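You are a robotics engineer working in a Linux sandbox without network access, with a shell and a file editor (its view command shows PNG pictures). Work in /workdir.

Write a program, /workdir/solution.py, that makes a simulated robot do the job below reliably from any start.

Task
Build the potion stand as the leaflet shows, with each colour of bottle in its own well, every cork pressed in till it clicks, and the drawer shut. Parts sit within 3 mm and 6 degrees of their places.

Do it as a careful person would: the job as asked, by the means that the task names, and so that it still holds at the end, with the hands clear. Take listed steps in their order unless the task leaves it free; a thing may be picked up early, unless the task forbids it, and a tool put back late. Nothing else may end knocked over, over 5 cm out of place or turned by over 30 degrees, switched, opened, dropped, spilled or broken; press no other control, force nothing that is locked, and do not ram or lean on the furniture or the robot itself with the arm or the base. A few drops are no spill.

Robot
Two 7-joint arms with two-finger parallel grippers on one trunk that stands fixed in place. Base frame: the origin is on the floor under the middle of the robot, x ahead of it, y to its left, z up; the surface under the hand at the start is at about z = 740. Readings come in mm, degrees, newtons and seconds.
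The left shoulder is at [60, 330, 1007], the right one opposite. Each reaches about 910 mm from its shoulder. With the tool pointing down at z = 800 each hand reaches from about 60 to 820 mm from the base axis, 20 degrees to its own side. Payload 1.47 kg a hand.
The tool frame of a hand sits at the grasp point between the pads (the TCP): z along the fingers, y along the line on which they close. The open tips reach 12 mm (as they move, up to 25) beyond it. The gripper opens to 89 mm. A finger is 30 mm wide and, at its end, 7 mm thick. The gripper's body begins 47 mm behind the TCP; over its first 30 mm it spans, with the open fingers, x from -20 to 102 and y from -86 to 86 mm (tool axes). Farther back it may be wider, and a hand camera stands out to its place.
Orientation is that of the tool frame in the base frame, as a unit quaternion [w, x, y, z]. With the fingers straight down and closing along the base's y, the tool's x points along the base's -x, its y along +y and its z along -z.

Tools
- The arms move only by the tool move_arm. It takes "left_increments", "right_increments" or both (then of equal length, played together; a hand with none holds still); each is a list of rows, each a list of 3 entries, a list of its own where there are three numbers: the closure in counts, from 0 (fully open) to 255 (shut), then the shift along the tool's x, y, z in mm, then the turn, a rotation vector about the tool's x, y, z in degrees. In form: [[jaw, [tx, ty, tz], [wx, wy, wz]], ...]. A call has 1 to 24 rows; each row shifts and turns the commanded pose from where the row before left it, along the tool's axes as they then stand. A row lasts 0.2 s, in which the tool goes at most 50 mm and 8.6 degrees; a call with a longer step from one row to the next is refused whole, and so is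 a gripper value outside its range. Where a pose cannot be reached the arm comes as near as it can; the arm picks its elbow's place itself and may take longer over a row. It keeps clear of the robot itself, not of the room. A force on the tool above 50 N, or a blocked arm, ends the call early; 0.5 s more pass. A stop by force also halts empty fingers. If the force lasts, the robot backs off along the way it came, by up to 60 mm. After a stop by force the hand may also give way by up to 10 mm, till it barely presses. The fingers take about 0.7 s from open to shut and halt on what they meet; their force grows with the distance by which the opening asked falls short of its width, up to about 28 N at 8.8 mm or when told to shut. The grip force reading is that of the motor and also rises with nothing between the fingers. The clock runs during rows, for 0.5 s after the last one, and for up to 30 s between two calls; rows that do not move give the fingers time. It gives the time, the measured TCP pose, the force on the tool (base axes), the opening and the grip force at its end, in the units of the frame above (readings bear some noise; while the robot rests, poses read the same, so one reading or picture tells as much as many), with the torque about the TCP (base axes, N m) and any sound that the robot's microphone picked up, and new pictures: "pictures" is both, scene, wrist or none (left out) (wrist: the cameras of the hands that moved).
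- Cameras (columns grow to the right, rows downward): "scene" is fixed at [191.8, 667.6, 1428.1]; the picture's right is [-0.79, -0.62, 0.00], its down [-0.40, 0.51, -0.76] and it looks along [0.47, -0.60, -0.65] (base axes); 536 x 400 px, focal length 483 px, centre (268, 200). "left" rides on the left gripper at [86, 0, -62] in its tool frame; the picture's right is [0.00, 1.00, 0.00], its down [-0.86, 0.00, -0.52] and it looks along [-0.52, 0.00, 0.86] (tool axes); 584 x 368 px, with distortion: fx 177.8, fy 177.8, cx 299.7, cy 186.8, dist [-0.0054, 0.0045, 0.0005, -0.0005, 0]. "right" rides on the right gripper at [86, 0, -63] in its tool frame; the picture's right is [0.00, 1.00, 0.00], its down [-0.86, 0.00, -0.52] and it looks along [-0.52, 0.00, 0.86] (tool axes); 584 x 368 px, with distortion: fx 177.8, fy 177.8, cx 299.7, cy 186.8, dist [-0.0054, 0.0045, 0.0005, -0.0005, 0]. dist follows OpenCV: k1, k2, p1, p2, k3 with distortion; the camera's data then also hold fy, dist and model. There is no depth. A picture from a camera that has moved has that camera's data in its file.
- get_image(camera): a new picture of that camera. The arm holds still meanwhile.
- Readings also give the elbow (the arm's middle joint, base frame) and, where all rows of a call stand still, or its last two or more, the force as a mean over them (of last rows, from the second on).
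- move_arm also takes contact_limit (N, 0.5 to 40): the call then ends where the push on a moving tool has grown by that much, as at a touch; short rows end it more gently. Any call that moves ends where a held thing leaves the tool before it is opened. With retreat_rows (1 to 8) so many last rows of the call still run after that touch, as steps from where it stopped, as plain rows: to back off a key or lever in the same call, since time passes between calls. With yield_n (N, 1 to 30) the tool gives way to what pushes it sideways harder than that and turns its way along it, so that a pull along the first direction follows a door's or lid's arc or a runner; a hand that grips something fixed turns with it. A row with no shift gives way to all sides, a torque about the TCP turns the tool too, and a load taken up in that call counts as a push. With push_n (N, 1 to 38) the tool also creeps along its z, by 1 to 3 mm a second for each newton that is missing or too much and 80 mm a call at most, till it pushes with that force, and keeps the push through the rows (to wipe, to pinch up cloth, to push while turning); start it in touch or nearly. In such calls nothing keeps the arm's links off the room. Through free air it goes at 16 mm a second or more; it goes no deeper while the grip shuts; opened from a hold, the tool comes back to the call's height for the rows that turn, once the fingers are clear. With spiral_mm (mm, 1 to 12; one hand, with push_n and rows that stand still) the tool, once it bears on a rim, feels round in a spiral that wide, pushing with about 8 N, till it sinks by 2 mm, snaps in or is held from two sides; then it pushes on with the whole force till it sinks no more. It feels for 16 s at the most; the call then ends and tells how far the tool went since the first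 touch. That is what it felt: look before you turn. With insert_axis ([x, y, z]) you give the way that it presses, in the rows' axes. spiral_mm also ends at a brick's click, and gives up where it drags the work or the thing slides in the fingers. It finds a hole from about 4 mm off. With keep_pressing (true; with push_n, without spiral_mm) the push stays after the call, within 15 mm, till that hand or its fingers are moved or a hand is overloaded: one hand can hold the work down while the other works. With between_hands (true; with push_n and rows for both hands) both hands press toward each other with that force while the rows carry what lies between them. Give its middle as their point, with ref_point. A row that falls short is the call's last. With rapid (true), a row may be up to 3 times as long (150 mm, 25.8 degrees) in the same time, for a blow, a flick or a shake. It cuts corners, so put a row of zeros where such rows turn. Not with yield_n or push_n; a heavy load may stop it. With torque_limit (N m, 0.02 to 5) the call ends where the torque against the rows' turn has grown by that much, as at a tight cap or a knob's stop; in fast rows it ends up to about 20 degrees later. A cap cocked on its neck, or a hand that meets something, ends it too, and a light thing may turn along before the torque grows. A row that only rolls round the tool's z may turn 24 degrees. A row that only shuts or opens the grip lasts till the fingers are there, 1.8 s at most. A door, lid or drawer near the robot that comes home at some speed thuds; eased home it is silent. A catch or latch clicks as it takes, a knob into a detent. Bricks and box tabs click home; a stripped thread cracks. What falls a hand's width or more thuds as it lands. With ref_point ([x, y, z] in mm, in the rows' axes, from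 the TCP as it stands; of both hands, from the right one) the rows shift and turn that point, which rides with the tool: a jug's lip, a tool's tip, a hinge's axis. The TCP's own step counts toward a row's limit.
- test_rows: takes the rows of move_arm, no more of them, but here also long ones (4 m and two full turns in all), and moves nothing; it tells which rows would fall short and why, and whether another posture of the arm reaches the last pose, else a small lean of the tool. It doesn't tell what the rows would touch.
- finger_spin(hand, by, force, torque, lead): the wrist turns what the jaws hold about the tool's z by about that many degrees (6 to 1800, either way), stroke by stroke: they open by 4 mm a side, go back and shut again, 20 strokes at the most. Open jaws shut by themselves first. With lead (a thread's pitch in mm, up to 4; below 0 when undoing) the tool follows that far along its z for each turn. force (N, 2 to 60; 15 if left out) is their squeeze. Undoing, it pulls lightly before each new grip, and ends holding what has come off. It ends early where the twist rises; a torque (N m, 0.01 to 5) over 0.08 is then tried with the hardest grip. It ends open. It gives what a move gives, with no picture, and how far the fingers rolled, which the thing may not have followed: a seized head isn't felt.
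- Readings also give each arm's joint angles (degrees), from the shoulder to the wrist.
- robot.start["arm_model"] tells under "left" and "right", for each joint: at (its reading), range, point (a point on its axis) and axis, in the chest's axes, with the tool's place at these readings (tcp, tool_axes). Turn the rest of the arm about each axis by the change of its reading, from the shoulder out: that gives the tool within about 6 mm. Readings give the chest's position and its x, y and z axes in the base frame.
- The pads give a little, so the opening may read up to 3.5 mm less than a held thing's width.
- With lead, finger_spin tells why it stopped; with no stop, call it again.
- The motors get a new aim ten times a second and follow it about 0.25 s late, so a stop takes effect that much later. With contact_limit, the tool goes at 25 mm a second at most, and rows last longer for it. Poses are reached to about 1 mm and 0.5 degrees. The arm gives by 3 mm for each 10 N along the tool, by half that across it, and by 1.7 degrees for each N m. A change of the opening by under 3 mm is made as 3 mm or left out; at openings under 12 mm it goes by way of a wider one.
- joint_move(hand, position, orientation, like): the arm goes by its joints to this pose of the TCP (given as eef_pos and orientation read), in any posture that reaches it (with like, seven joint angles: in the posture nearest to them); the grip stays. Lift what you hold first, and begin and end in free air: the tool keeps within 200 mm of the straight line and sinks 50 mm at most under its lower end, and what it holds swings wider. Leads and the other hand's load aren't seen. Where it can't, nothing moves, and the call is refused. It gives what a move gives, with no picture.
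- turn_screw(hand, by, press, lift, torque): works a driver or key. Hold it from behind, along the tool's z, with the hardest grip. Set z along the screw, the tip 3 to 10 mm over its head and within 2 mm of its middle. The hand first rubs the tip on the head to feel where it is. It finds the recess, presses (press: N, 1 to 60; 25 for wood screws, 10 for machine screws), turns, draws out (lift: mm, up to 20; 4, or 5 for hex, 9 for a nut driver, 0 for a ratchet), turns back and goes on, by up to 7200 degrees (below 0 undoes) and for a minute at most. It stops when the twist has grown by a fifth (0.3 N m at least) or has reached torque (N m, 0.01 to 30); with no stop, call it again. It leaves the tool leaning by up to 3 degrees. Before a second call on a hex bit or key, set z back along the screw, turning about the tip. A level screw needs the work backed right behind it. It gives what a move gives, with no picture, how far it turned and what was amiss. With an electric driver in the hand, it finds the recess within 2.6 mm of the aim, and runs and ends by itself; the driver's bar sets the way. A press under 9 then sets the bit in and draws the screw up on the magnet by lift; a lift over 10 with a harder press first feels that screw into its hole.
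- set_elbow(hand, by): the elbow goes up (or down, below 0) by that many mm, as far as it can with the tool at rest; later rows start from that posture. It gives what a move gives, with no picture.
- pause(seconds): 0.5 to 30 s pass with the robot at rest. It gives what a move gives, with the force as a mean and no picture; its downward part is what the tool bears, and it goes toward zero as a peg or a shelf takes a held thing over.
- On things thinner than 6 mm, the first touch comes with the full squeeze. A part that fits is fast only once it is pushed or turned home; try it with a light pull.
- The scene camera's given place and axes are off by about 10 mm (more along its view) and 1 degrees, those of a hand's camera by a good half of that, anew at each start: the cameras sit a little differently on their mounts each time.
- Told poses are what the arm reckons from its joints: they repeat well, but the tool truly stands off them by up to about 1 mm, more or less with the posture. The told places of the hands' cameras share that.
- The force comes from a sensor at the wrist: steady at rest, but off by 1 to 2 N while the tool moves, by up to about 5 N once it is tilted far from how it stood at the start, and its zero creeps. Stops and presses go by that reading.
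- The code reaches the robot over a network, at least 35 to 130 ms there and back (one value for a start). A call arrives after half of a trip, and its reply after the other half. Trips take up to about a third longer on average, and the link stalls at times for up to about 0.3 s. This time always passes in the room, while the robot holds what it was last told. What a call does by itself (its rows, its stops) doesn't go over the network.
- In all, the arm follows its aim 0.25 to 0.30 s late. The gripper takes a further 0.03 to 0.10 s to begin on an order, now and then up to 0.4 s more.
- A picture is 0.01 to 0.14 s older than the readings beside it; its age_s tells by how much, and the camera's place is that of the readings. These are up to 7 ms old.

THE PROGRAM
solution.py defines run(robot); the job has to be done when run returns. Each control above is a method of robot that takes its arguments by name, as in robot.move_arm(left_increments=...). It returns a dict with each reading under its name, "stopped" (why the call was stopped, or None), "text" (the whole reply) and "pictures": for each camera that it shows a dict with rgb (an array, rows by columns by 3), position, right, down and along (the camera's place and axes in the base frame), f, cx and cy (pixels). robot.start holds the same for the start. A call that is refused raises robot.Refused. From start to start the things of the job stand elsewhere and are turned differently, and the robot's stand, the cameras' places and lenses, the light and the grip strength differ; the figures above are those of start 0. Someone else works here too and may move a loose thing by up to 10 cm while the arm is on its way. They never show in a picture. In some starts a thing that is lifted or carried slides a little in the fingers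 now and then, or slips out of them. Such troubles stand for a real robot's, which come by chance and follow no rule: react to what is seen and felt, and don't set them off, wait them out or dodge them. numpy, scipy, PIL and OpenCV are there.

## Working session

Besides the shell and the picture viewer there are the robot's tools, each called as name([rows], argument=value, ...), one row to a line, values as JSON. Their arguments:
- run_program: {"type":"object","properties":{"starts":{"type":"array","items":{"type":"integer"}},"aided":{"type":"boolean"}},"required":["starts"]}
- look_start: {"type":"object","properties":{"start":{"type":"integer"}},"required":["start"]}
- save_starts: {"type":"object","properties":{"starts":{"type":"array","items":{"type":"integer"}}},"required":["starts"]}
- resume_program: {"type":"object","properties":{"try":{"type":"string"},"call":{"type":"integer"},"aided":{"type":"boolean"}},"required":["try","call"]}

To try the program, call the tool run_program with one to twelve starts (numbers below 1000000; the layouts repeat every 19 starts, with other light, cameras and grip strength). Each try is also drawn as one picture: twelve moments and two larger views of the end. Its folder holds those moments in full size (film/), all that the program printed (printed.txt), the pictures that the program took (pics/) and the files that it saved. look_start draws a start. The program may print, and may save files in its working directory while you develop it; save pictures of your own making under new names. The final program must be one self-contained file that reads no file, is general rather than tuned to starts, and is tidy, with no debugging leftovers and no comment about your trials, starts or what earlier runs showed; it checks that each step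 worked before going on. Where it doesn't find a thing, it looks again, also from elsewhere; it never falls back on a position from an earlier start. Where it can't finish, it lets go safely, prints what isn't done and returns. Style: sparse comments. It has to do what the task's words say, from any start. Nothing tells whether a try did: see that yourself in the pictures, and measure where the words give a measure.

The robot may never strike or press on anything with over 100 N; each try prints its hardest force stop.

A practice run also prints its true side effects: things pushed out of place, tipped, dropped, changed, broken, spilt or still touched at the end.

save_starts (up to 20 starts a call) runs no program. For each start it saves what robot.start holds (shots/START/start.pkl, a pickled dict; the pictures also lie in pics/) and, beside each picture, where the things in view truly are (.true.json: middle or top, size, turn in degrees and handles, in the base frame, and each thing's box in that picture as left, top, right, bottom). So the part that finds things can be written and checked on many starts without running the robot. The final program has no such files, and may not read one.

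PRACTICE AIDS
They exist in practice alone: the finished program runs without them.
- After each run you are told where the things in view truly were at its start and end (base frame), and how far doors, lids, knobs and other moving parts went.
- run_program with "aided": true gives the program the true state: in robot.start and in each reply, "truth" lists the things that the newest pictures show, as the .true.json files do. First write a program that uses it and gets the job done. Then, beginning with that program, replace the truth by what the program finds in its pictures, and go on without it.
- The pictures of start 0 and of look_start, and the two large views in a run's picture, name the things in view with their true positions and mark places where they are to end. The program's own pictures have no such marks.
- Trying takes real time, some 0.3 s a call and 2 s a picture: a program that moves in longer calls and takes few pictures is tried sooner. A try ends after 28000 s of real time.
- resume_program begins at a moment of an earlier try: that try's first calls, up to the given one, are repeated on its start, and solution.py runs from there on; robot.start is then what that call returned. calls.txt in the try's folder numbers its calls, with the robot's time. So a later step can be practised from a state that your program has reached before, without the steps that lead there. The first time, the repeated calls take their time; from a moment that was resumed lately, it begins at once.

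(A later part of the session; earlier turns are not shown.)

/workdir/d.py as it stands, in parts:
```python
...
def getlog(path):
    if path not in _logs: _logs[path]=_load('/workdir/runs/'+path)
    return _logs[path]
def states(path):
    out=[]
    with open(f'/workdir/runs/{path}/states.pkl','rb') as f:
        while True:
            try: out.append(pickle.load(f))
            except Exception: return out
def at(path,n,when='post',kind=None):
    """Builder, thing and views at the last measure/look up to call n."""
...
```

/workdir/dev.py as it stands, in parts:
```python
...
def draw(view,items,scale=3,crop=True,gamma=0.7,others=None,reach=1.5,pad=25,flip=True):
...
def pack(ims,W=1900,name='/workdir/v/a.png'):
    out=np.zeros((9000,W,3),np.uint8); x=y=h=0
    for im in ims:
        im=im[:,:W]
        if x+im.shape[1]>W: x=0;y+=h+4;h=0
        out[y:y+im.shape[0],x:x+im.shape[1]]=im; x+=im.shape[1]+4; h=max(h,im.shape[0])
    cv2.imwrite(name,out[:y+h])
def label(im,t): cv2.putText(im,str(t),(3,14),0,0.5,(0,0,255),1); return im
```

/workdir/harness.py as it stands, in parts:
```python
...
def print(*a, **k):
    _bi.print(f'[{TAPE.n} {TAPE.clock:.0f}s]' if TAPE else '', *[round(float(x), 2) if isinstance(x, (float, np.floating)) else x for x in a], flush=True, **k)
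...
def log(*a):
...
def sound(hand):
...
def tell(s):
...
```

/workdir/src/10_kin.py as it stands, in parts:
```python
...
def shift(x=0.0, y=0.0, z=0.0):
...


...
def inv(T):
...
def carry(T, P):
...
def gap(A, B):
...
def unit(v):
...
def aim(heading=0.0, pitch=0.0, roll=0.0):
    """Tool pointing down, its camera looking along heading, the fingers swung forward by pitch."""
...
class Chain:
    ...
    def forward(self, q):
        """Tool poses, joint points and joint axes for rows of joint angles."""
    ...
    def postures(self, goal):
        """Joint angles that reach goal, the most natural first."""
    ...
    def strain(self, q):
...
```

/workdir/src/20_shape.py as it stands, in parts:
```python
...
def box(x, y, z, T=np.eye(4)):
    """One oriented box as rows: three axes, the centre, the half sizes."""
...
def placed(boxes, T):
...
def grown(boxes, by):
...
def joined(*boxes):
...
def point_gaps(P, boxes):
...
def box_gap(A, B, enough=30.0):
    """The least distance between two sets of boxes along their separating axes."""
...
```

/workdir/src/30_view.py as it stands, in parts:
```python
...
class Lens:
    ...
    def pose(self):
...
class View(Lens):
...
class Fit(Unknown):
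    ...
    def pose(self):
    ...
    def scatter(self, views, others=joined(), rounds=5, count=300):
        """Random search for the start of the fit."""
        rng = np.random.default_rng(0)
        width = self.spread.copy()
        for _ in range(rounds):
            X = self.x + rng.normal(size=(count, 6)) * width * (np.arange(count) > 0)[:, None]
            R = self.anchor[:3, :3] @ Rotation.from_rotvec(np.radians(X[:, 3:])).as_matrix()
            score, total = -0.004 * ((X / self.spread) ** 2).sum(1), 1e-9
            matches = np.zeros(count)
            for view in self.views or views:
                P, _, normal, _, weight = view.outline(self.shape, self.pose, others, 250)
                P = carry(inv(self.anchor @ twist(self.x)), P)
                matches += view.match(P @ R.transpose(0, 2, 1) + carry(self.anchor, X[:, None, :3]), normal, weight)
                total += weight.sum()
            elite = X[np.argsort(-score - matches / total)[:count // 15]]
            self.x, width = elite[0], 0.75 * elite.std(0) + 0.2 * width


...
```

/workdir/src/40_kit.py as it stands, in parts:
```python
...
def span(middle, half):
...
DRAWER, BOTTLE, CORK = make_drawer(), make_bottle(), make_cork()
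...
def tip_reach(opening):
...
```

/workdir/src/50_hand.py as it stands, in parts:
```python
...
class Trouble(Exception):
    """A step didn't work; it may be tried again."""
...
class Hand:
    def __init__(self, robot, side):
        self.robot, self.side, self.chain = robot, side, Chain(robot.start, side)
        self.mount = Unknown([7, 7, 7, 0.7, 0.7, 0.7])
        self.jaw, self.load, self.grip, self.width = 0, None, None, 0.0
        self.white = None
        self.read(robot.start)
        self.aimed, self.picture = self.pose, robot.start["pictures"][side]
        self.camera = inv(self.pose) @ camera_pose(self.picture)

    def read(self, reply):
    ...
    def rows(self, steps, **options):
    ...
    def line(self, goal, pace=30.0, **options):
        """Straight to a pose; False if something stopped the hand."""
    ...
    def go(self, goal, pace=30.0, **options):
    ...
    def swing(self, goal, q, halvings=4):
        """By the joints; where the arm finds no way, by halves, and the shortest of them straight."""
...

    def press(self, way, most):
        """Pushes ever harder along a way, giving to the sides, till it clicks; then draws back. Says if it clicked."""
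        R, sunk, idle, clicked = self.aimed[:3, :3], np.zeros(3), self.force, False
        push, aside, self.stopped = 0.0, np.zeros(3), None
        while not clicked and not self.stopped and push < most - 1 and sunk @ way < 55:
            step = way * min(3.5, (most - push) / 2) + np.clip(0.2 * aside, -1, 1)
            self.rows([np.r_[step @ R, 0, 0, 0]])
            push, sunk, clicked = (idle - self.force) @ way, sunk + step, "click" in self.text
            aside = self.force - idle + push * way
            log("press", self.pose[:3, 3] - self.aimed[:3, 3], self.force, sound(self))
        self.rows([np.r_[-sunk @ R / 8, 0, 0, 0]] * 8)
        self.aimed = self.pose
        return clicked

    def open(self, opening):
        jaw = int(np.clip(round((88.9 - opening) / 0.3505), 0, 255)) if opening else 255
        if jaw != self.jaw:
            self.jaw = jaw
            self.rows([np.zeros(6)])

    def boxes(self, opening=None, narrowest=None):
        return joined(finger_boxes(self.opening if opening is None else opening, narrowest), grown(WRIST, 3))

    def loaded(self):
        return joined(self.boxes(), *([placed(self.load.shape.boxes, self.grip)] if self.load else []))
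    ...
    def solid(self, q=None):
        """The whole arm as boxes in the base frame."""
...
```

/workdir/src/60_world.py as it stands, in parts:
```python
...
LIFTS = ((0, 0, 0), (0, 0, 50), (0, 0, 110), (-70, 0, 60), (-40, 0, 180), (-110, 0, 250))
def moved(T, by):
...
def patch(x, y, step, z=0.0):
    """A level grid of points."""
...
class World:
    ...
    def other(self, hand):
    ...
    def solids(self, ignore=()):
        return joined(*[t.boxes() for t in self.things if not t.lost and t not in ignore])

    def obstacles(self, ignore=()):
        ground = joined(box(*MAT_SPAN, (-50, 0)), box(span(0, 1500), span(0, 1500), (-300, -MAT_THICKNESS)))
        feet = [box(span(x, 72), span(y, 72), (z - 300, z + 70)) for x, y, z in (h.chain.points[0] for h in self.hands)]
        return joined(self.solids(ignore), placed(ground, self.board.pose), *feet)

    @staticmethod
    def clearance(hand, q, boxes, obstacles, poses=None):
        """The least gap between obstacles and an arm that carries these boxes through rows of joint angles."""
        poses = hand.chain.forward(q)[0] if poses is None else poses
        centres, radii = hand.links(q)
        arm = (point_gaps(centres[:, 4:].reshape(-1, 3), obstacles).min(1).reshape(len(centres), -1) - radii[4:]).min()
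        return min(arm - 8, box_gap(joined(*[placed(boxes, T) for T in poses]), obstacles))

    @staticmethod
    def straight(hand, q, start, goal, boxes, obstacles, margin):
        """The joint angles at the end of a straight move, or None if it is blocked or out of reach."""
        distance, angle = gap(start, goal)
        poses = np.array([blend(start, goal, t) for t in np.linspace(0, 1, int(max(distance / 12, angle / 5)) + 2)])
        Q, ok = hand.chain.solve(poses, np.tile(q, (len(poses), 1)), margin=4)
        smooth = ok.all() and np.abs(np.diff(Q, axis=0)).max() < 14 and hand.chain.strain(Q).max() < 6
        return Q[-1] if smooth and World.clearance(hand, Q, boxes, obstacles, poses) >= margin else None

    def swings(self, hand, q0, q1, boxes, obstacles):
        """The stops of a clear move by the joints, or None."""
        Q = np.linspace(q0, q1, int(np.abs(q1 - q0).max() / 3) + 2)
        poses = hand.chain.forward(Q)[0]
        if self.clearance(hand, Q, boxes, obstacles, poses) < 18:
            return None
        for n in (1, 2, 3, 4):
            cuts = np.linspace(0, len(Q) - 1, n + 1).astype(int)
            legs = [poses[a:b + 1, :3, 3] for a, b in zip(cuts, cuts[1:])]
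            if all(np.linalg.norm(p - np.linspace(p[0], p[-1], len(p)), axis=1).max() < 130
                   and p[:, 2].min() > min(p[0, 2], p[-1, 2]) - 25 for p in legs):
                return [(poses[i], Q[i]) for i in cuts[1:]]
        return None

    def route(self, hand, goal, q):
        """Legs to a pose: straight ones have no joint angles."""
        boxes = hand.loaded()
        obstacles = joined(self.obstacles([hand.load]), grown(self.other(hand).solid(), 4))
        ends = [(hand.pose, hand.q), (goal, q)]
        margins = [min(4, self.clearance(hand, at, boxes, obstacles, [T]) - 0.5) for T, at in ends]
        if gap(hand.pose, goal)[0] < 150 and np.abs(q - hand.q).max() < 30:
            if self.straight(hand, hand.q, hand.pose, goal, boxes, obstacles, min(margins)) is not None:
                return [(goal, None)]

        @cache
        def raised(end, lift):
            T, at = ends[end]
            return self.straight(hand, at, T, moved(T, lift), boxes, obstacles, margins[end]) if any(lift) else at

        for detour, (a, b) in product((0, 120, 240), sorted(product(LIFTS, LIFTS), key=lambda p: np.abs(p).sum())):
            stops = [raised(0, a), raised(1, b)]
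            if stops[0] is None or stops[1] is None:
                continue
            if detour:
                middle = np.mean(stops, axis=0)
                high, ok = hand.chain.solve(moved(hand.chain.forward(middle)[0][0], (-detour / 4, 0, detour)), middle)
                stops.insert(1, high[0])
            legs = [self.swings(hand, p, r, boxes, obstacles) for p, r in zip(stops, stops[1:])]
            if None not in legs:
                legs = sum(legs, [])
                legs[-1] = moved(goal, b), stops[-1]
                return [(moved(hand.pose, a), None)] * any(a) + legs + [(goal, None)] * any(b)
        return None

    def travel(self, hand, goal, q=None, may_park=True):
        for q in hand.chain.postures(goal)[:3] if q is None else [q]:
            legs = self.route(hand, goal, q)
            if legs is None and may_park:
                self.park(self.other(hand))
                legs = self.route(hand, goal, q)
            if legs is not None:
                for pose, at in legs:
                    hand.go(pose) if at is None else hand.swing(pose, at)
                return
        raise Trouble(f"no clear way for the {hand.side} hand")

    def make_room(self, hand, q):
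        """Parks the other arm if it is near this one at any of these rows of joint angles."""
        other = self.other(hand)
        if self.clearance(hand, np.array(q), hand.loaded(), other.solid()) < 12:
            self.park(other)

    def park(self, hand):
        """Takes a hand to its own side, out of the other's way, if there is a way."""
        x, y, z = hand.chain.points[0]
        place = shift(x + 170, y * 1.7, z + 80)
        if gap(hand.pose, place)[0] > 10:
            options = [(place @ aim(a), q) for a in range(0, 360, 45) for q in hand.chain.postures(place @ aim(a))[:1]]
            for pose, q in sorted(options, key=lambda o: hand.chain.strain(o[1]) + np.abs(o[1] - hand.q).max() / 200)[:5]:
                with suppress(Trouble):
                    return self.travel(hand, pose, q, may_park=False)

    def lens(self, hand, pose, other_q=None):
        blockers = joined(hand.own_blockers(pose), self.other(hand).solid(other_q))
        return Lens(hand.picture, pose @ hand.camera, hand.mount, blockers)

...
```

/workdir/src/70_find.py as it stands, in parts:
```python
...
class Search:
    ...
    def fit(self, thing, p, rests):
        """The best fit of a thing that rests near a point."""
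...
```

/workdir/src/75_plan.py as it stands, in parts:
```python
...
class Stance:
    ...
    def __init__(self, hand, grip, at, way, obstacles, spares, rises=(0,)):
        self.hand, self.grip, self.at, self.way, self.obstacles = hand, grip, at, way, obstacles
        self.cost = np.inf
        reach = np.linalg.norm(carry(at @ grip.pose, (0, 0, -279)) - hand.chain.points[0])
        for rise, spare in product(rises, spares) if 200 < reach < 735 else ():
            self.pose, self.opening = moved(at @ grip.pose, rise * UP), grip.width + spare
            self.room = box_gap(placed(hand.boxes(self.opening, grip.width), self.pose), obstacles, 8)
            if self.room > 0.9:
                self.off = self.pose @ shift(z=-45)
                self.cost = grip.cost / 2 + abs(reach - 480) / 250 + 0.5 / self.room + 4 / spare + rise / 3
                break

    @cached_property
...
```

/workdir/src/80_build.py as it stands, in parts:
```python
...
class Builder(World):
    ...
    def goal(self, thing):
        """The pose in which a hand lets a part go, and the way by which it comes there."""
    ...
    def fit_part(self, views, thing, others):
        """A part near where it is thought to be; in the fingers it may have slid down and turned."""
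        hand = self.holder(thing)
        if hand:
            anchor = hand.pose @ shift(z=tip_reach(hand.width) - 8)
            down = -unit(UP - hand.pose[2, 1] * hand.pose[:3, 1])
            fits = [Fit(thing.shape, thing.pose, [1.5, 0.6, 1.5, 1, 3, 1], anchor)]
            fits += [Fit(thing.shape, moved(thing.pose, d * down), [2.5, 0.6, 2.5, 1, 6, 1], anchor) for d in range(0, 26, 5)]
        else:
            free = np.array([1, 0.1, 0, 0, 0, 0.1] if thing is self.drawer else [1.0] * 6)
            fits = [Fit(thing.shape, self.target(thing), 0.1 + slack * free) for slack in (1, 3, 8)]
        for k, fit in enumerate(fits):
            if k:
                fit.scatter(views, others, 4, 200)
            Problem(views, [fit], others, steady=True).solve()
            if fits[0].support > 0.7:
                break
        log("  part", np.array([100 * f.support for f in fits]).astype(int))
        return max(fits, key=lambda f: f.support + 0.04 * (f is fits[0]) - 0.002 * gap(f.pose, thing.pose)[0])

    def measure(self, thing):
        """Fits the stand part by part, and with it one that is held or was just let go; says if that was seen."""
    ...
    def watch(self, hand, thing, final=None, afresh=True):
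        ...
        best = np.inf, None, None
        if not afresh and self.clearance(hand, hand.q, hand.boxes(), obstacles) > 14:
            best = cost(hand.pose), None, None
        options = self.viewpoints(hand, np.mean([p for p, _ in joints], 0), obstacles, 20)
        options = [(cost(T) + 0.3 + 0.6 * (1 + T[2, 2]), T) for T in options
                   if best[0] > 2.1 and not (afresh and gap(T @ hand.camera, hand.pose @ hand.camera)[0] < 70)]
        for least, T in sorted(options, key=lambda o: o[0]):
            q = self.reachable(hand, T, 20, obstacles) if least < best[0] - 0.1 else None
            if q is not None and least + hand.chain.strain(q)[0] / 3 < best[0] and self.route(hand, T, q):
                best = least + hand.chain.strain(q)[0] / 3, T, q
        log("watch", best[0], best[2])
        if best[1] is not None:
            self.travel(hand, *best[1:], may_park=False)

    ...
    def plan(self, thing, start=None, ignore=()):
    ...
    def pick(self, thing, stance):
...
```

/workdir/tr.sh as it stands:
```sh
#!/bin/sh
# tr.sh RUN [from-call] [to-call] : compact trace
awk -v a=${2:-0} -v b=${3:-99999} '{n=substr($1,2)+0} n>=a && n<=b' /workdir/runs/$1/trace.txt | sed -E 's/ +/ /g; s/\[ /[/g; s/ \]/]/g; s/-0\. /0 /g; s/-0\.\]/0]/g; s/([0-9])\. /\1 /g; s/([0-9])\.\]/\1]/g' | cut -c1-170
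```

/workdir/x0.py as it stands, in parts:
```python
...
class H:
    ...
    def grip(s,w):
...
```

View /workdir/v/a.png

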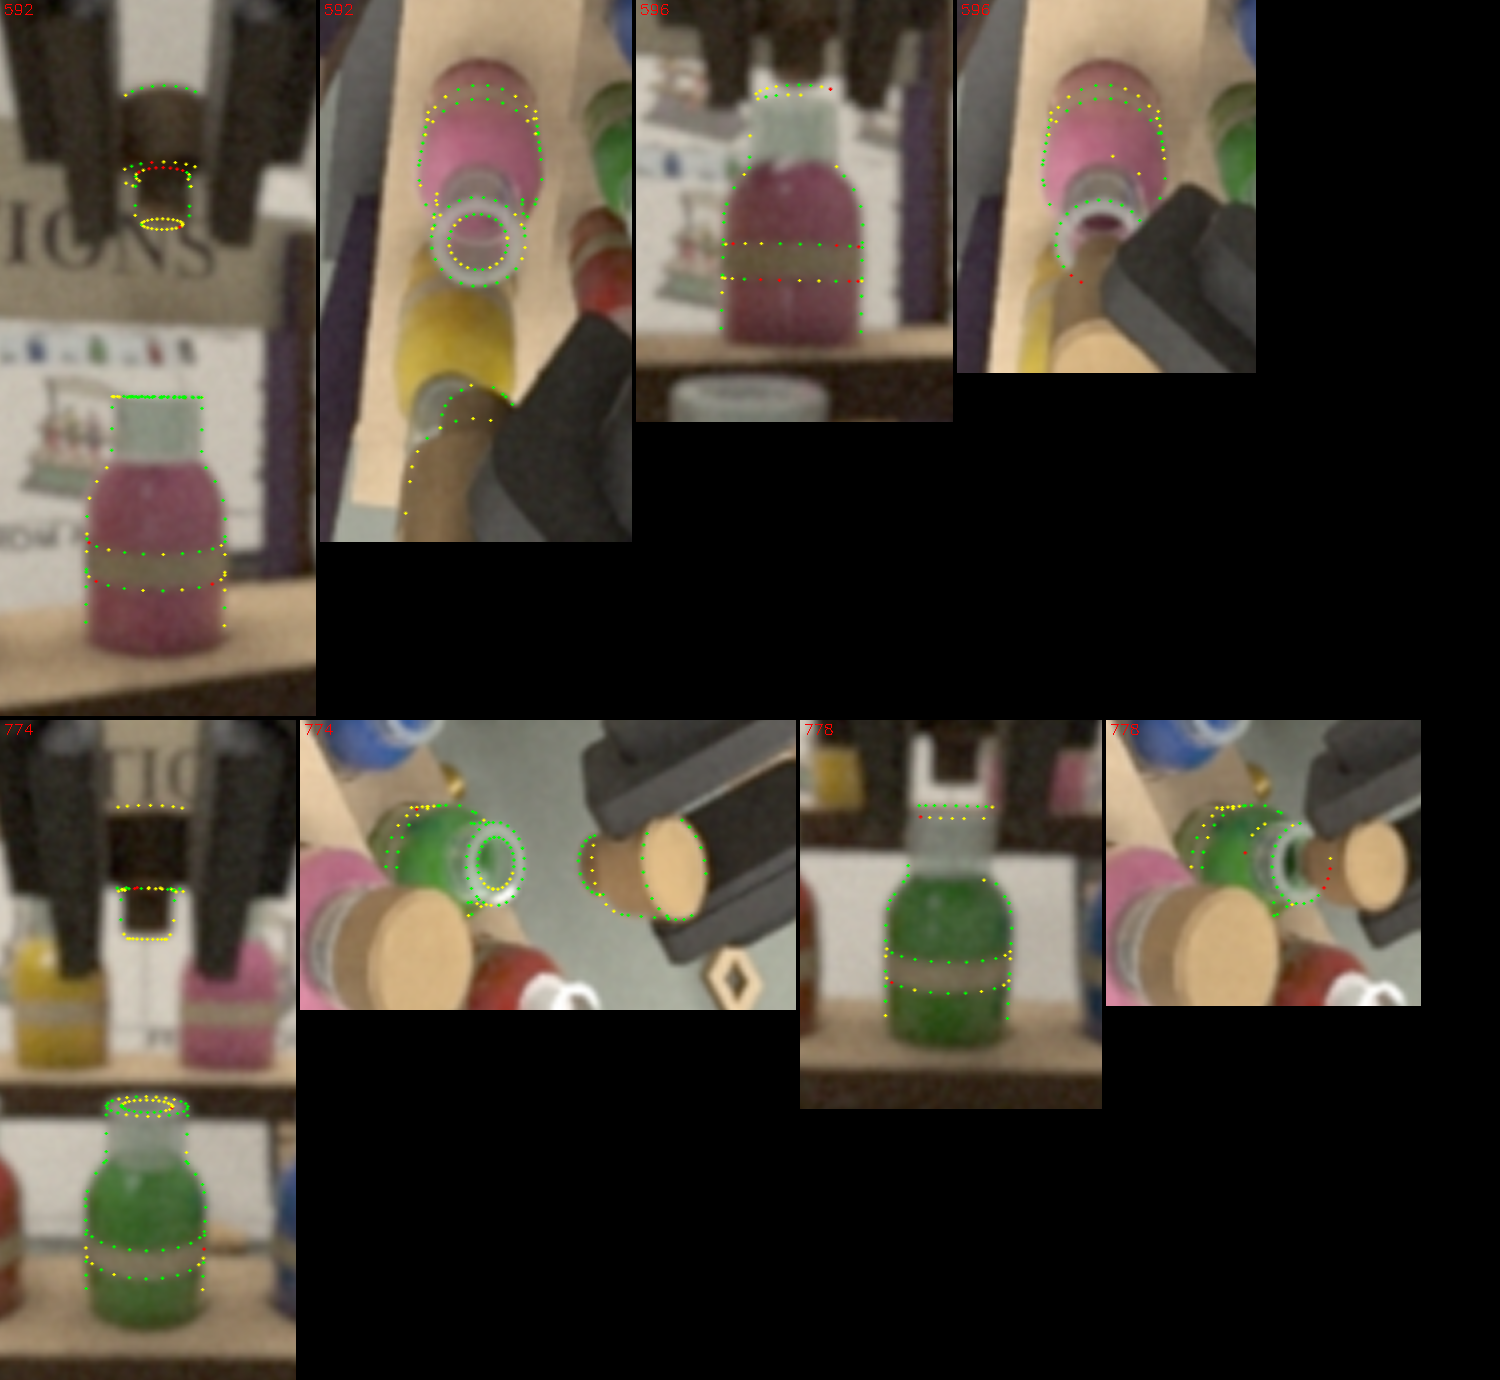

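```bash
cd /workdir && cat > t30.py <<'E'
exec(open('d.py').read())
run='019_start2'
b,_,V=at(run,387); L=getlog(run)
r=L[388][2]
for h in b.hands: h.read(r); h.aimed=h.pose
th=b.bottles[3]; b.bottles[2].placed=True
pl=b.plan(th); _bi.print(tell(pl.pick),tell(pl.put),pl.pick.q)
h=pl.pick.hand; o=b.other(h)
_bi.print(h.q,h.pose[:3,3],o.q,o.pose[:3,3])
boxes=h.loaded(); obstacles=joined(b.obstacles(),grown(o.solid(),4))
for T,q in ((h.pose,h.q),(pl.pick.off,pl.pick.q[1])):
    m=min(4,b.clearance(h,q,boxes,obstacles,[T])-.5); _bi.print('margin',m)
    for lift in LIFTS[1:]:
        q2=b.straight(h,q,T,moved(T,lift),boxes,obstacles,m)
        _bi.print(lift,q2, None if q2 is None else (b.clearance(h,q2,boxes,obstacles),b.clearance(h,q2,boxes,b.obstacles())))
t=time.time(); b.robot=None
def trav(hand,pose,q=None,may_park=True):
    _bi.print('try park',q,b.route(hand,pose,q) is not None); raise Trouble()
b.travel=trav; b.park(o); _bi.print(time.time()-t)
E
python t30.py; grep -n "" runs/019_start2/calls.txt | sed -n 386,394p | cut -c1-200
```

```text
r tilt45 az-43 cam0.7 room8.0 +16 r tilt45 az-39 cam0.7 room1.4 +9 (array([ 64.62,  29.99,  -0.  , 114.78, -49.35,  63.06, 141.  ]), array([ 66.87,  27.62,   1.96, 112.3 , -46.09,  68.65, 139.41]), array([ 64.56,  26.63,   0.35, 115.17, -48.25,  65.23, 138.72]))
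[  32.3   -6.5    2.9  143.1  -28.    35.1 -103.8] [ 431.9 -114.5  881.9] [ 22.8  14.6   7.6 154.6 -19.5 -44.1 -87.9] [450.8  10.9 876.7]
margin 4
(0, 0, 50) [  33.25  -12.09    2.96  139.82  -22.99   43.3  -109.13] (20.047234809893894, 30.0)
(0, 0, 110) [  33.2   -16.48    3.75  133.81  -19.18   53.12 -113.74] (30.0, 30.0)
(-70, 0, 60) [  37.    -24.1     6.65  148.1   -19.84   48.43 -105.37] (30.0, 30.0)
(-40, 0, 180) [  34.36  -24.85    6.48  129.29  -15.59   66.21 -115.29] (30.0, 30.0)
(-110, 0, 250) [  37.67  -33.42   10.    123.5   -12.55   81.58 -113.53] (30.0, 30.0)
margin -90.8742021384149
(0, 0, 50) [ 66.88  22.04   2.51 111.81 -44.3   73.23 135.19] (-70.19725931592174, 30.0)
(0, 0, 110) [ 66.97  16.53   3.08 109.55 -42.57  79.22 130.09] (-70.57307429564278, 30.0)
(-70, 0, 60) [ 71.59  17.92   6.03 115.6  -40.55  77.76 139.99] (-52.48118101064398, 22.22464611830813)
(-40, 0, 180) [ 69.82   9.93   5.57 106.77 -39.57  89.29 127.45] (-56.90941092583732, 30.0)
(-110, 0, 250) [ 74.76   5.42   9.71 100.88 -36.13 102.6  127.85] (-28.72189469327658, 30.0)
try park [-53.62 -37.13  -0.   129.79   0.    87.33 -53.64] False
try park [ -53.63  -37.13    0.    129.78    0.     87.33 -143.65] False
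try park [-53.61 -37.12  -0.01 129.78  -0.    87.33  36.37] False
try park [-53.65 -37.13   0.02 129.79   0.02  87.33  -8.66] False
try park [-53.68 -37.13   0.03 129.79   0.02  87.33 -98.67] False
11.605478048324585
386:386 586.6 s get_image
387:387 586.7 s get_image
388:388 590.1 s move_arm
389:389 621.1 s move_arm
390:390 623.6 s joint_move
391:391 624.7 s pause
```

```bash
cd /workdir && cat >> t30.py <<'E'
h,o=o,h
boxes=h.loaded(); obstacles=joined(b.obstacles(),grown(o.solid(),4))
T,q=h.pose,h.q
_bi.print(T[:3,2],h.chain.strain(q),h.chain.low,h.chain.high)
m=min(4,b.clearance(h,q,boxes,obstacles,[T])-.5); _bi.print('margin',m)
for lift in LIFTS[1:]:
    q2=b.straight(h,q,T,moved(T,lift),boxes,obstacles,m)
    q3=b.straight(h,q,T,moved(T,lift),boxes,obstacles,-100)
    _bi.print(lift,q2,q3, None if q3 is None else (b.clearance(h,q3,boxes,obstacles),b.clearance(h,q3,boxes,b.obstacles())))
E
python t30.py | tail -7; python - <<'E'
import pickle
exec(open('/workdir/d.py').read())
L=getlog('019_start2')
_bi.print(L[389][0],L[389][1],L[389][2]['text'][:600])
E
```

```text
[ 0.55 -0.61 -0.57] [0.42] [-175. -116. -175.   -3. -175.  -95. -175.] [175. 118. 175. 181. 175. 178. 175.]
margin 4
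(0, 0, 50) [ 19.41   3.62   8.51 154.53 -28.93 -34.81 -78.  ] [ 19.41   3.62   8.51 154.53 -28.93 -34.81 -78.  ] (17.440808193172415, 30.0)
(0, 0, 110) None [ 25.81  -6.36  -2.82 149.11 -54.63 -24.89 -53.39] (-0.5280295647638269, 30.0)
(-70, 0, 60) None [ 27.25  -8.6   10.48 166.25 -17.07 -33.77 -80.51] (-15.434733977514533, -15.434733977514533)
(-40, 0, 180) [ 65.6  -28.63 -32.64 151.96 -49.56  -0.99 -59.5 ] [ 65.6  -28.63 -32.64 151.96 -49.56  -0.99 -59.5 ] (5.008544079066368, 30.0)
(-110, 0, 250) [ 70.4  -47.1  -21.92 152.15 -44.39  21.29 -57.05] [ 70.4  -47.1  -21.92 152.15 -44.39  21.29 -57.05] (11.725458471278628, 30.0)
move_arm {'right_increments': [[142, [-8.360314486395168, -0.42871781280619814, -23.697629809061027], [-0.0038773109419018422, 0.022707410914048272, 0.14112807766290106]], [142, [-8.351950669409575, -0.4065316212154251, -23.70096976704656], [-0.0038773109419024307, 0.022707410914047873, 0.14112807766289878]]]} clock: 621.1
left_eef_pos: [450.8, 11.0, 876.6]
left_orientation: [0.166, -0.317, 0.828, -0.431]
left_wrist_force: [0.4, -0.5, 0.3]
left_wrist_torque: [0.02, 0.04, 0.02]
left_opening: 30.1
left_grasp_force: 0.0
left_joint angles: [22.8, 14.6, 7.6, 154.6, -19.5, -44.1, -87.9]
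left_elbow: [171.8, 276.1, 1277.0]
right_eef_pos: [431.7, -114.6, 931.5]
right_orientation: [0.168, 0.163, 0.972, -0.03]
right_wrist_force: [0.1, 0.4, -0.3]
right_wrist_torque: [-0.08, -0.01, -0.02]
right_opening: 39.6
right_grasp_force: 0.1
right_joint angles: [33.4, -12.1, 2.8, 139.9, -23.1, 43.3, -109.1]
right_elbow: [5
```

```bash
cd /workdir && python - <<'E'
p='src/60_world.py'; s=open(p).read()
a=s.index("    def swings(self"); b=s.index("    def make_room(self")
new='''    @staticmethod
    def swings(hand, q0, q1):
        """A move by the joints, cut into legs in which the tool goes fairly straight."""
        Q = np.linspace(q0, q1, 25)
        poses = hand.chain.forward(Q)[0]
        for n in (1, 2, 3, 4, 6):
            legs = [poses[i:i + 24 // n + 1, :3, 3] for i in range(0, 24, 24 // n)]
            if all(np.linalg.norm(p - np.linspace(p[0], p[-1], len(p)), axis=1).max() < 130
                   and p[:, 2].min() > min(p[0, 2], p[-1, 2]) - 25 for p in legs):
                break
        return list(zip(poses, Q))[24 // n::24 // n]

    def roam(self, hand, ends, boxes, obstacles):
        """Joint angles from one end to the other, through two random trees; None if these don't meet."""
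        ends, rng = np.array(ends), np.random.default_rng(0)
        rooms = np.array([self.clearance(hand, q, boxes, obstacles) - 1 for q in ends])

        def reach(a, b):
            for Q in np.linspace(a, b, 3 * int(np.abs(b - a).max() / 7 + 1) + 1)[1:].reshape(-1, 3, 7):
                wanted = min(18, (rooms + 0.5 * np.abs(Q[:, None] - ends).max(2).min(0)).min())
                if self.clearance(hand, Q, boxes, obstacles) < wanted:
                    break
                a = Q[-1]
            return a

        trees = [[[q]] for q in ends]
        for k in range(300):
            target = ends[0] + rng.random() * (ends[1] - ends[0]) + rng.normal(size=7) * (30, 25, 12, 20, 35, 35, 40)
            target = np.clip(target, hand.chain.low + 12, hand.chain.high - 12)
            for tree in trees[::1 if k % 2 else -1]:
                branch = min(tree, key=lambda b: np.linalg.norm(b[-1] - target))
                target = reach(branch[-1], target)
                tree.append(branch + [target])
            rest, path = trees[0][-1] + trees[1][-1][::-1], [ends[0]]
            if np.allclose(trees[0][-1][-1], trees[1][-1][-1]):
                while len(rest) > 1:
                    rest = rest[next((i for i in range(len(rest) - 1, 1, -1) if np.allclose(reach(rest[0], rest[i]), rest[i])), 1):]
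                    path.append(rest[0])
                return path
        return None

    def route(self, hand, goal, q, roaming=True):
        """Legs to a pose, or None; straight ones have no joint angles."""
        boxes = hand.loaded()
        obstacles = joined(self.obstacles([hand.load]), grown(self.other(hand).solid(), 4))
        ends = [(hand.pose, hand.q), (goal, q)]
        margins = [min(4, self.clearance(hand, at, boxes, obstacles, [T]) - 0.5) for T, at in ends]
        if margins[1] < -4:
            return None
        if gap(hand.pose, goal)[0] < 150 and np.abs(q - hand.q).max() < 30:
            if self.straight(hand, hand.q, hand.pose, goal, boxes, obstacles, min(margins)) is not None:
                return [(goal, None)]

        @cache
        def raised(end, lift):
            T, at = ends[end]
            return self.straight(hand, at, T, moved(T, lift), boxes, obstacles, margins[end]) if any(lift) else at

        def legs(a, path, b):
            middle = [leg for p, r in zip(path, path[1:]) for leg in self.swings(hand, p, r)][:-1]
            return [(moved(hand.pose, a), None)] * any(a) + middle + [(moved(goal, b), path[-1])] + [(goal, None)] * any(b)

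        for a, b in sorted(product(LIFTS, LIFTS), key=lambda p: np.abs(p).sum()):
            p, r = raised(0, a), raised(1, b)
            if p is not None and r is not None:
                if self.clearance(hand, np.linspace(p, r, int(np.abs(r - p).max() / 3) + 2), boxes, obstacles) >= 18:
                    return legs(a, [p, r], b)
        a, b = (LIFTS[raised(end, LIFTS[1]) is not None] for end in (0, 1))
        path = roaming and self.roam(hand, (raised(0, a), raised(1, b)), boxes, obstacles)
        log("roam", hand.side, roaming, path and len(path))
        return legs(a, path, b) if path else None

    def travel(self, hand, goal, q, may_park=True):
        legs = self.route(hand, goal, q, not may_park)
        for movers in ([self.other(hand)], [hand, self.other(hand)]) if may_park else ():
            if legs is None:
                self.park(*movers)
                legs = self.route(hand, goal, q)
        if legs is None:
            raise Trouble(f"no clear way for the {hand.side} hand")
        for pose, at in legs:
            hand.go(pose) if at is None else hand.swing(pose, at)

'''
s=s[:a]+new+s[b:]
a=s.index("    def park(self"); b=s.index("    def lens(self")
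s=s[:a]+'''    def park(self, *hands):
        """Takes hands to their own sides, out of each other's way, if there is a way."""
        for hand in hands:
            x, y, z = hand.chain.points[0]
            place = shift(x + 170, y * 1.7, z + 80)
            options = [(place @ aim(a), q) for a in range(0, 360, 45) for q in hand.chain.postures(place @ aim(a))[:1]]
            if gap(hand.pose, place)[0] > 10:
                pose, q = min(options, key=lambda o: hand.chain.strain(o[1]) + np.abs(o[1] - hand.q).max() / 200)
                with suppress(Trouble):
                    self.travel(hand, pose, q, may_park=False)

'''+s[b:]
open(p,'w').write(s)
E
cat > t30.py <<'E'
exec(open('d.py').read())
run='019_start2'
b,_,V=at(run,387); L=getlog(run)
r=L[388][2]
for h in b.hands: h.read(r); h.aimed=h.pose
t=time.time(); b.robot=None
def trav(hand,pose,q=None,may_park=True):
    legs=b.route(hand,pose,q); _bi.print('try park',q)
    for T,q in legs: _bi.print(T[:3,3],q)
b.travel=trav; b.park(b.left); _bi.print(time.time()-t)
E
python t30.py
```

```text
roam left True 3
try park [-53.62 -37.13  -0.   129.79   0.    87.33 -53.64]
[450.8  10.9 926.7] None
[435.17  91.61 799.92] [  7.48  10.64  11.82 152.66 -45.23 -13.93 -64.47]
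[486.84 505.13 964.84] [-23.07 -12.07   5.91 136.29 -22.61  40.45 -59.06]
[ 229.87  560.87 1137.  ] [-53.62 -34.78  -0.   119.93   0.    94.84 -53.64]
[ 229.87  560.87 1087.  ] None
1.3127210140228271
```

```bash
cd /workdir && python - <<'E'
p='src/60_world.py'; s=open(p).read()
s=s.replace("""        for a, b in sorted(product(LIFTS, LIFTS), key=lambda p: np.abs(p).sum()):
            p, r = raised(0, a), raised(1, b)
            if p is not None and r is not None:
                if self.clearance(hand, np.linspace(p, r, int(np.abs(r - p).max() / 3) + 2), boxes, obstacles) >= 18:
                    return legs(a, [p, r], b)
        a, b = (LIFTS[raised(end, LIFTS[1]) is not None] for end in (0, 1))
        path = roaming and self.roam(hand, (raised(0, a), raised(1, b)), boxes, obstacles)
""","""        wary = joined(obstacles, box(span(0, 900), span(0, 900), (-50, 32), self.board.pose))
        for a, b in sorted(product(LIFTS, LIFTS), key=lambda p: np.abs(p).sum()):
            p, r = raised(0, a), raised(1, b)
            if p is not None and r is not None:
                if self.clearance(hand, np.linspace(p, r, int(np.abs(r - p).max() / 3) + 2), boxes, wary) >= 18:
                    return legs(a, [p, r], b)
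        a, b = (LIFTS[raised(end, LIFTS[1]) is not None] for end in (0, 1))
        stops = np.array([raised(0, a), raised(1, b)])
        path = roaming and self.roam(hand, stops, boxes, wary if self.clearance(hand, stops, boxes, wary) > 4 else obstacles)
""")
s=s.replace("""        ends, rng = np.array(ends), np.random.default_rng(0)
""","""        rng = np.random.default_rng(0)
""")
s=s.replace("and self.route(hand, T, q):","and self.route(hand, T, q):")
open(p,'w').write(s)

p='src/50_hand.py'; s=open(p).read()
a=s.index("    def press(self"); b=s.index("    def open(self")
s=s[:a]+'''    def press(self, way, most):
        """Pushes ever harder along a way, giving to the sides, till it clicks; then draws back. Says if it clicked."""
        R, sunk, idle = self.aimed[:3, :3], np.zeros(3), self.force
        push, aside, clicks = 0.0, np.zeros(3), []
        while not any(clicks[:-1]) and push < most - 0.5 and sunk @ way < min(60, 9 + 1.5 * push):
            step = way * np.clip((most - push) / 2, 0.6, 3.5) + np.clip(0.2 * aside, -1, 1)
            self.rows([np.r_[step @ R, 0, 0, 0]])
            push, sunk = (idle - self.force) @ way, sunk + step
            aside = self.force - idle + push * way
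            clicks.append("snap" in self.text or "click" in self.text)
            log("press", self.pose[:3, 3] - self.aimed[:3, 3], self.force, sound(self))
            if self.stopped:
                break
        self.line(self.aimed, 6) if self.stopped else self.rows([np.r_[-sunk @ R / 8, 0, 0, 0]] * 8)
        self.aimed = self.pose
        return any(clicks)

    def pinches(self, boxes):
        """Whether both pads bear on these solids."""
        pad = patch(span(0, 14), (tip_reach(self.width) - 40, tip_reach(self.width) - 1), 2)[:, (0, 2, 1)]
        inward = np.array([0, max(0.0, self.width / 2 - 1.8), 0])
        return all(point_gaps(carry(self.pose, pad + k * inward), boxes).min() < 0 for k in (-1, 1))

'''+s[b:]
s=s.replace("        self.white = None\n","        self.white, self.failures = None, []\n")
open(p,'w').write(s)

p='src/75_plan.py'; s=open(p).read()
s=s.replace("""                self.cost = grip.cost / 2 + abs(reach - 480) / 250 + 0.5 / self.room + 4 / spare + rise / 3
""","""                self.cost = grip.cost / 2 + abs(reach - 480) / 250 + 0.5 / self.room + 4 / spare + rise / 3
                self.cost += 1.5 * sum(max(gap(self.pose, T)) < 25 for T in hand.failures)
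""")
open(p,'w').write(s)

p='src/80_build.py'; s=open(p).read()
s=s.replace("""        return max(fits, key=lambda f: f.support + 0.04 * (f is fits[0]) - 0.002 * gap(f.pose, thing.pose)[0])
""","""        for fit in fits:
            boxes = placed(thing.shape.boxes, fit.pose)
            if box_gap(boxes, others) < -4 or (hand and not hand.pinches(boxes)):
                fit.support = 0.0
        return max(fits, key=lambda f: f.support * f.seen / (f.seen + 8) + 0.04 * (f is fits[0])
                   - 0.003 * gap(f.pose, thing.pose)[0])
""")
open(p,'w').write(s)
E
grep -n "def patch" -A5 src/60_world.py; cat > t32.py <<'E'
exec(open('d.py').read())
run=sys.argv[1]
class Stub:
    def __init__(s,V): s.V=list(V)
for n in map(int,sys.argv[2:]):
    b,th,V=at(run,n,'pre','measure'); it=iter(V); b.look=lambda h: next(it)
    _bi.print(n,th.name,b.measure(th))
E
python t32.py 019_start6 592 596 778 643 826 833
```

```text
13:def patch(x, y, step, z=0.0):
14-    """A level grid of points."""
15-    lines = [np.linspace(a, b, int((b - a) / step) + 1) for a, b in (x, y)]
16-    return np.stack(np.meshgrid(*lines, [z], indexing="ij"), -1).reshape(-1, 3)
17-
18-
  part [43 46 44 41 45 44 42]
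measure 0.68 1933 0.46 50 [ 0.8  0.1  0.8 -0.   0.1 -0.2] [ 0.1 -0.2  0.5  0.1  1.8 -0. ]
592 cork of the pink bottle True
  part [51 49 49 45 45 61  0]
measure 0.67 1764 0.58 56 [ 0.5  0.3  0.8 -0.   0.1 -0.1] [ 0.9 -0.   0.2  0.3 -0.8 -0.5]
596 cork of the pink bottle True
  part [62 61 60 62 69 74  0]
measure 0.6 1751 0.64 59 [ 0.4  0.3  0.9 -0.   0.1 -0.1] [-0.5 -0.3 -0.1  0.1 -0.1  0.1]
778 cork of the green bottle True
  part [31 38 45]
measure 0.74 707 0.51 6 [-0.2  0.7  0.4 -0.  -0.   0.1] [ 1.7 15.1  0.9 -2.  -0.3  0.1]
643 cork of the pink bottle True
  part [28 63 71]
measure 0.75 1048 0.29 21 [ 1.4  1.   0.5 -0.1  0.1 -0.1] [ 1.9  0.5 -0.3  0.1  0.  -0.1]
826 cork of the green bottle False
  part [36 59 74]
measure 0.69 1811 0.42 66 [ 0.4  0.4  0.7 -0.1  0.2  0. ] [ 3.4 -1.5  8.2 -0.7  0.2  0.2]
833 cork of the green bottle False
```

```bash
cd /workdir && python - <<'E'
p='src/80_build.py'; s=open(p).read()
s=s.replace("""            boxes = placed(thing.shape.boxes, fit.pose)
            if box_gap(boxes, others) < -4 or (hand and not hand.pinches(boxes)):
                fit.support = 0.0
""","""            sunk = (self.target(thing) - fit.pose)[:3, 3] @ unit(self.goal(thing)[1]) > 3.5
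            if sunk or (hand and not hand.pinches(placed(thing.shape.boxes, fit.pose))):
                fit.support = 0.0
""")
open(p,'w').write(s)
E
python t32.py 019_start6 592 596 778 643 826 833 | grep -v part; cat > t33.py <<'E'
exec(open('d.py').read())
run='019_start6'
b,_,V=at(run,894); L=getlog(run)
for t in b.things: _bi.print(t.name,t.lost,t.placed,None if t.pose is None else (carry(inv(b.board.pose),t.pose[:3,3]),t.pose[:3,2])) if t.shape is CORK else 0
E
python t33.py; ./tr.sh 019_start6 0 130 | grep found;  ./tr.sh 019_start6 863 899 | grep -v press
```

```text
measure 0.68 1933 0.46 50 [ 0.8  0.1  0.8 -0.   0.1 -0.2] [ 0.1 -0.2  0.5  0.1  1.8 -0. ]
592 cork of the pink bottle True
measure 0.67 1764 0.58 56 [ 0.5  0.3  0.8 -0.   0.1 -0.1] [ 0.9 -0.   0.2  0.3 -0.8 -0.5]
596 cork of the pink bottle True
measure 0.6 1751 0.64 59 [ 0.4  0.3  0.9 -0.   0.1 -0.1] [-0.5 -0.3 -0.1  0.1 -0.1  0.1]
778 cork of the green bottle True
measure 0.74 707 0.42 20 [-0.2  0.7  0.4 -0.  -0.   0.1] [-4.   1.8  2.7 -0.2 -1.2  0.1]
643 cork of the pink bottle True
measure 0.75 1048 0.29 21 [ 1.4  1.   0.5 -0.1  0.1 -0.1] [ 1.9  0.5 -0.3  0.1  0.  -0.1]
826 cork of the green bottle False
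measure 0.69 1811 0.42 66 [ 0.4  0.4  0.7 -0.1  0.2  0. ] [ 3.4 -1.5  8.2 -0.7  0.2  0.2]
833 cork of the green bottle False
cork of the yellow bottle False True (array([ 18.57,  22.39, 137.56]), array([-0.01,  0.01,  1.  ]))
cork of the pink bottle False True (array([ 18.09, -18.07, 137.44]), array([0., 0., 1.]))
cork of the green bottle False True (array([-22.37,   1.99,  97.82]), array([0.01, 0.  , 1.  ]))
cork of the red bottle False True (array([-23.68,  38.82,  98.04]), array([0., 0., 1.]))
cork of the blue bottle False False (array([ 15.19, -19.5 , 126.2 ]), array([ 0.03, -0.05,  1.  ]))
[79 131s] found drawer [427.6 -65.5 746.2] [0 0 1] 0.83 0.44
[79 131s] found yellow bottle [546.5 185.6 746.2] [0 0 1] 0.67 0.46
[79 131s] found pink bottle [674.9 283.5 746.5] [0 0 1] 0.65 0.48
[79 131s] found green bottle [691.5 107.2 746.1] [0 0 1] 0.67 0.4
[79 131s] found red bottle [563.9 302.6 751.4] [0 1 0] 0.59 0.42
[79 131s] found blue bottle [745.9 178.3 746.4] [0 0 1] 0.71 0.47
[79 131s] found cork of the yellow bottle [524.9 -22.3 753.3] [0.4 -0.9 0] 0.65 0.5
[79 131s] found cork of the pink bottle [539.1 56.4 752.9] [0.9 0.4 0] 0.58 0.44
[79 131s] found cork of the green bottle [609.3 272.6 753.5] [-0.6 0.8 0.1] 0.54 0.38
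[79 131s] found cork of the red bottle [434.3 49.5 753.2] [-1 -0.2 0] 0.56 0.37
[79 131s] found cork of the blue bottle [398.2 292.4 746.7] [-0.4 0.9 -0.1] 0.51 0.28
[99 197s] found cork of the yellow bottle [501.4 -206.5 754.4] [-0.7 0.7 0] 0.79 0.62
[863 1314s] part [63 66 65 50 48 0 53]
[863 1314s] measure 0.61 1682 0.78 32 [0.1 0.6 1 -0.1 0 -0.2] [1.2 0.7 0.9 -0.2 -1.9 -0.4]
[863 1314s] short [-2.2]
[865 1318s] shove r tilt0 az-113 cam0.0 room8.0 +2
[875 1336s] touch [0.4 0.3 1.9] [0.9 -0.6 1.7] ['stops so far: 1']
[894 1353s] part [70 0 0]
[894 1353s] measure 0.75 978 0.75 26 [1.5 1.3 0.3 -0.1 0.1 -0.3] [1 1.3 -0.1 0 0.1 -0.3]
[894 1353s] sits cork of the red bottle [-0.4 0.1 0.6 0 0 -0.1]
[894 1353s] TROUBLE no grip for the cork of the blue bottle
[894 1353s] TROUBLE no grip for the cork of the blue bottle
[894 1353s] TROUBLE no grip for the cork of the blue bottle
[894 1353s] TROUBLE no grip for the cork of the blue bottle
[894 1353s] TROUBLE no grip for the cork of the blue bottle
[894 1353s] TROUBLE no grip for the cork of the blue bottle
[894 1353s] TROUBLE no grip for the cork of the blue bottle
[894 1353s] TROUBLE no grip for the cork of the blue bottle
```

```bash
cd /workdir && cat > t34.py <<'E'
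exec(open('d.py').read())
import itertools
def mk(G):
    def edges(self, uv, normal, brighter, reach):
        s = np.arange(-np.ceil(reach) - 1, np.ceil(reach) + 1.1, 0.5)
        line = uv[:, None] + normal[:, None] * s[:, None]
        along = (normal[:, ::-1] * (1, -1))[:, None]
        profile = sum(cv2.remap(self.image, np.float32(line + k * along), None, cv2.INTER_CUBIC,
                                borderMode=cv2.BORDER_REPLICATE) for k in (-0.8, 0, 0.8)) / 3
        m=np.maximum(profile.mean((1,2),keepdims=True),5)
        profile=(np.maximum(profile,0)/m)**G*m/G
        slope = profile[:, 2:] - profile[:, :-2]
        g = np.linalg.norm(slope, axis=2) * (slope.sum(2) * brighter[:, None] >= 0)
        left, middle, right, s = g[:, :-2], g[:, 1:-1], g[:, 2:], s[2:-2]
        peak = (middle >= left) & (middle > right)
        merit = peak * np.sqrt(np.maximum(middle - self.faint, 0)) * np.exp(-(s / reach) ** 2)
        best = np.arange(len(uv)), merit.argmax(1)
        a, b, c = left[best], middle[best], right[best]
        offset = s[best[1]] + np.clip(0.25 * (a - c) / np.minimum(a - 2 * b + c, -1e-6), -0.3, 0.3)
        return offset, (merit[best] > 0) * np.clip((b / self.faint - 1) / 2, 0, 1)
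    return edges
out=[]
def log(*a):
    if a[0]=='measure': out.append((a[1],a[3],a[5][2]))
for run in ('019_start6','018_start4','019_start2'):
    ns=[s['n'] for s in states(run) if s['kind']=='measure']; ns=ns[::len(ns)//9]
    for G in (1,1.5,2.2):
        View.edges=mk(G); out.clear()
        for n in ns:
            b,th,V=at(run,n,'pre','measure'); it=iter(V); b.look=lambda h: next(it); b.measure(th)
        _bi.print(run,G,np.mean(out,0),np.array(out)[:,1])
E
python t34.py
```

```text
019_start6 1 [0.7  0.62 0.47] [0.83 0.8  0.69 0.52 0.66 0.7  0.71 0.27 0.26 0.75]
019_start6 1.5 [0.7  0.64 0.54] [0.82 0.85 0.73 0.53 0.66 0.7  0.74 0.32 0.23 0.85]
019_start6 2.2 [0.67 0.63 0.61] [0.76 0.8  0.73 0.52 0.65 0.69 0.75 0.28 0.24 0.86]
018_start4 1 [0.78 0.76 0.43] [0.85 0.8  0.91 0.83 0.65 0.74 0.65 0.66 0.79 0.77]
018_start4 1.5 [0.77 0.75 0.49] [0.82 0.77 0.9  0.82 0.65 0.69 0.66 0.7  0.78 0.72]
018_start4 2.2 [0.73 0.74 0.54] [0.78 0.73 0.85 0.8  0.63 0.64 0.68 0.67 0.85 0.76]
019_start2 1 [0.76 0.79 0.57] [0.77 0.81 0.87 0.82 0.85 0.83 0.77 0.79 0.74 0.7 ]
019_start2 1.5 [0.76 0.78 0.72] [0.75 0.79 0.9  0.81 0.86 0.79 0.73 0.77 0.7  0.68]
019_start2 2.2 [0.74 0.74 0.83] [0.71 0.77 0.85 0.74 0.83 0.76 0.69 0.73 0.68 0.63]
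```

```bash
cd /workdir && cat > t35.py <<'E'
exec(open('d.py').read())
run=sys.argv[1]; name=sys.argv[2]; ims=[]
ns=list(map(int,sys.argv[4:]))
later=[s for s in states(run) if s['n']>ns[-1]][0]['post']
for n in ns:
    b,_,V=at(run,n,'post','look'); th=[t for t in b.things if t.name==name][0]
    T=[p for nm,p,_,_ in later if nm==name][0]
    ims.append(label(draw(V[0],[(th.shape,T)],scale=float(sys.argv[3]),crop=False),n))
pack(ims,1800)
E
grep get_image runs/019_start10/calls.txt | awk '$1>185 && $1<200'; python - <<'E'
exec(open('/workdir/d.py').read())
L=getlog('019_start10')
for n in (185,186):
    _bi.print(L[n][0],str(L[n][1])[:200]); _bi.print('\n'.join(l for l in L[n][2]['text'].splitlines() if not l.startswith(('left','chest'))))
E
rm -f v/a.png; python t35.py 019_start10 "two-well shelf" 1.5 191 196; ./tr.sh 018_start4 240 262
```

```text
191 318.2 s get_image
196 325.6 s get_image
move_arm {'right_increments': [[255, [0.008928602694538768, -0.0024187547499536777, -5.199991772078192], [0.0, 0.0, 0.0]], [255, [0.00892860269456719, -0.002418754750010521, -5.199991772077965], [0.0, 0.0, 0.0
clock: 308.8
right_eef_pos: [491.2, -230.9, 807.3]
right_orientation: [0.001, 0.713, -0.701, 0.001]
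right_wrist_force: [0.2, 0.2, -0.4]
right_wrist_torque: [-0.04, 0.03, 0.0]
right_opening: 38.1
right_grasp_force: 27.8
right_joint angles: [21.4, 10.2, -8.3, 134.0, 2.2, 35.8, 100.4]
right_elbow: [158.7, -299.0, 1286.0]
right joints allow a turn about the tool's z of: [80.0, -280.0]
move_arm {'right_increments': [[255, [0.028945481751151192, -0.028130493330763784, -27.573743937467952], [-0.00562588493537008, 0.012740100027202618, 0.009071034269397538]], [255, [0.035072448115414545, -0.025
clock: 311.0
right_eef_pos: [490.8, -231.2, 918.1]
right_orientation: [0.001, 0.713, -0.701, 0.001]
right_wrist_force: [0.0, -0.1, 0.0]
right_wrist_torque: [0.0, 0.01, 0.0]
right_opening: 0.0
right_grasp_force: 20.3
right_joint angles: [21.4, -1.9, -8.4, 127.6, -0.5, 54.4, 102.4]
right_elbow: [102.1, -322.0, 1302.0]
right joints allow a turn about the tool's z of: [70.0, -270.0]
heard: thud
stopped in row 4 (right hand): the held thing left the tool; the commanded pose is now the measured one
[240 387s] part [75 0 0 0 0 0 0]
[240 387s] measure 0.75 1254 0.77 154 [0 0.2 0.5 0 -0.1 0.1] [0.2 -0.2 -0.2 0.1 0 -0.1]
[240 387s] short [0.2 0.4]
[244 391s] part [83 0 0]
[244 391s] measure 0.77 1340 0.84 190 [-0.2 0.2 0.4 0 -0.1 0.1] [0.1 0.4 0 0.1 0.1 0]
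[244 391s] sits sign [0.1 0.4 0.2 0.1 0.1 0.1]
[244 391s] pick drawer r tilt1 az-24 cam0.0 room8.0 +16
[249 398s] confirm 0.07 197 [-1.4 1.8 0.3 0.3 0.1 -1]
[249 398s] confirm 0.14 137 [-17.6 4.2 0.1 -0.1 0.1 4.7]
[249 398s] TROUBLE the drawer isn't where it was
[254 404s] found drawer [617.5 -188.1 746.3] [0 0 1] 0.71 0.3
[254 404s] pick drawer r tilt0 az-167 cam0.0 room8.0 +16
[257 413s] confirm 0.75 205 [-0.7 -0.7 0.2 0.1 0 0.1]
[260 418s] closed 4.0 3.8 [0.3 0.1 0.1 0.2 0.1 -0.1]
[261 420s] insert r tilt0 az26 cam-0.0 room8.0 +9
```

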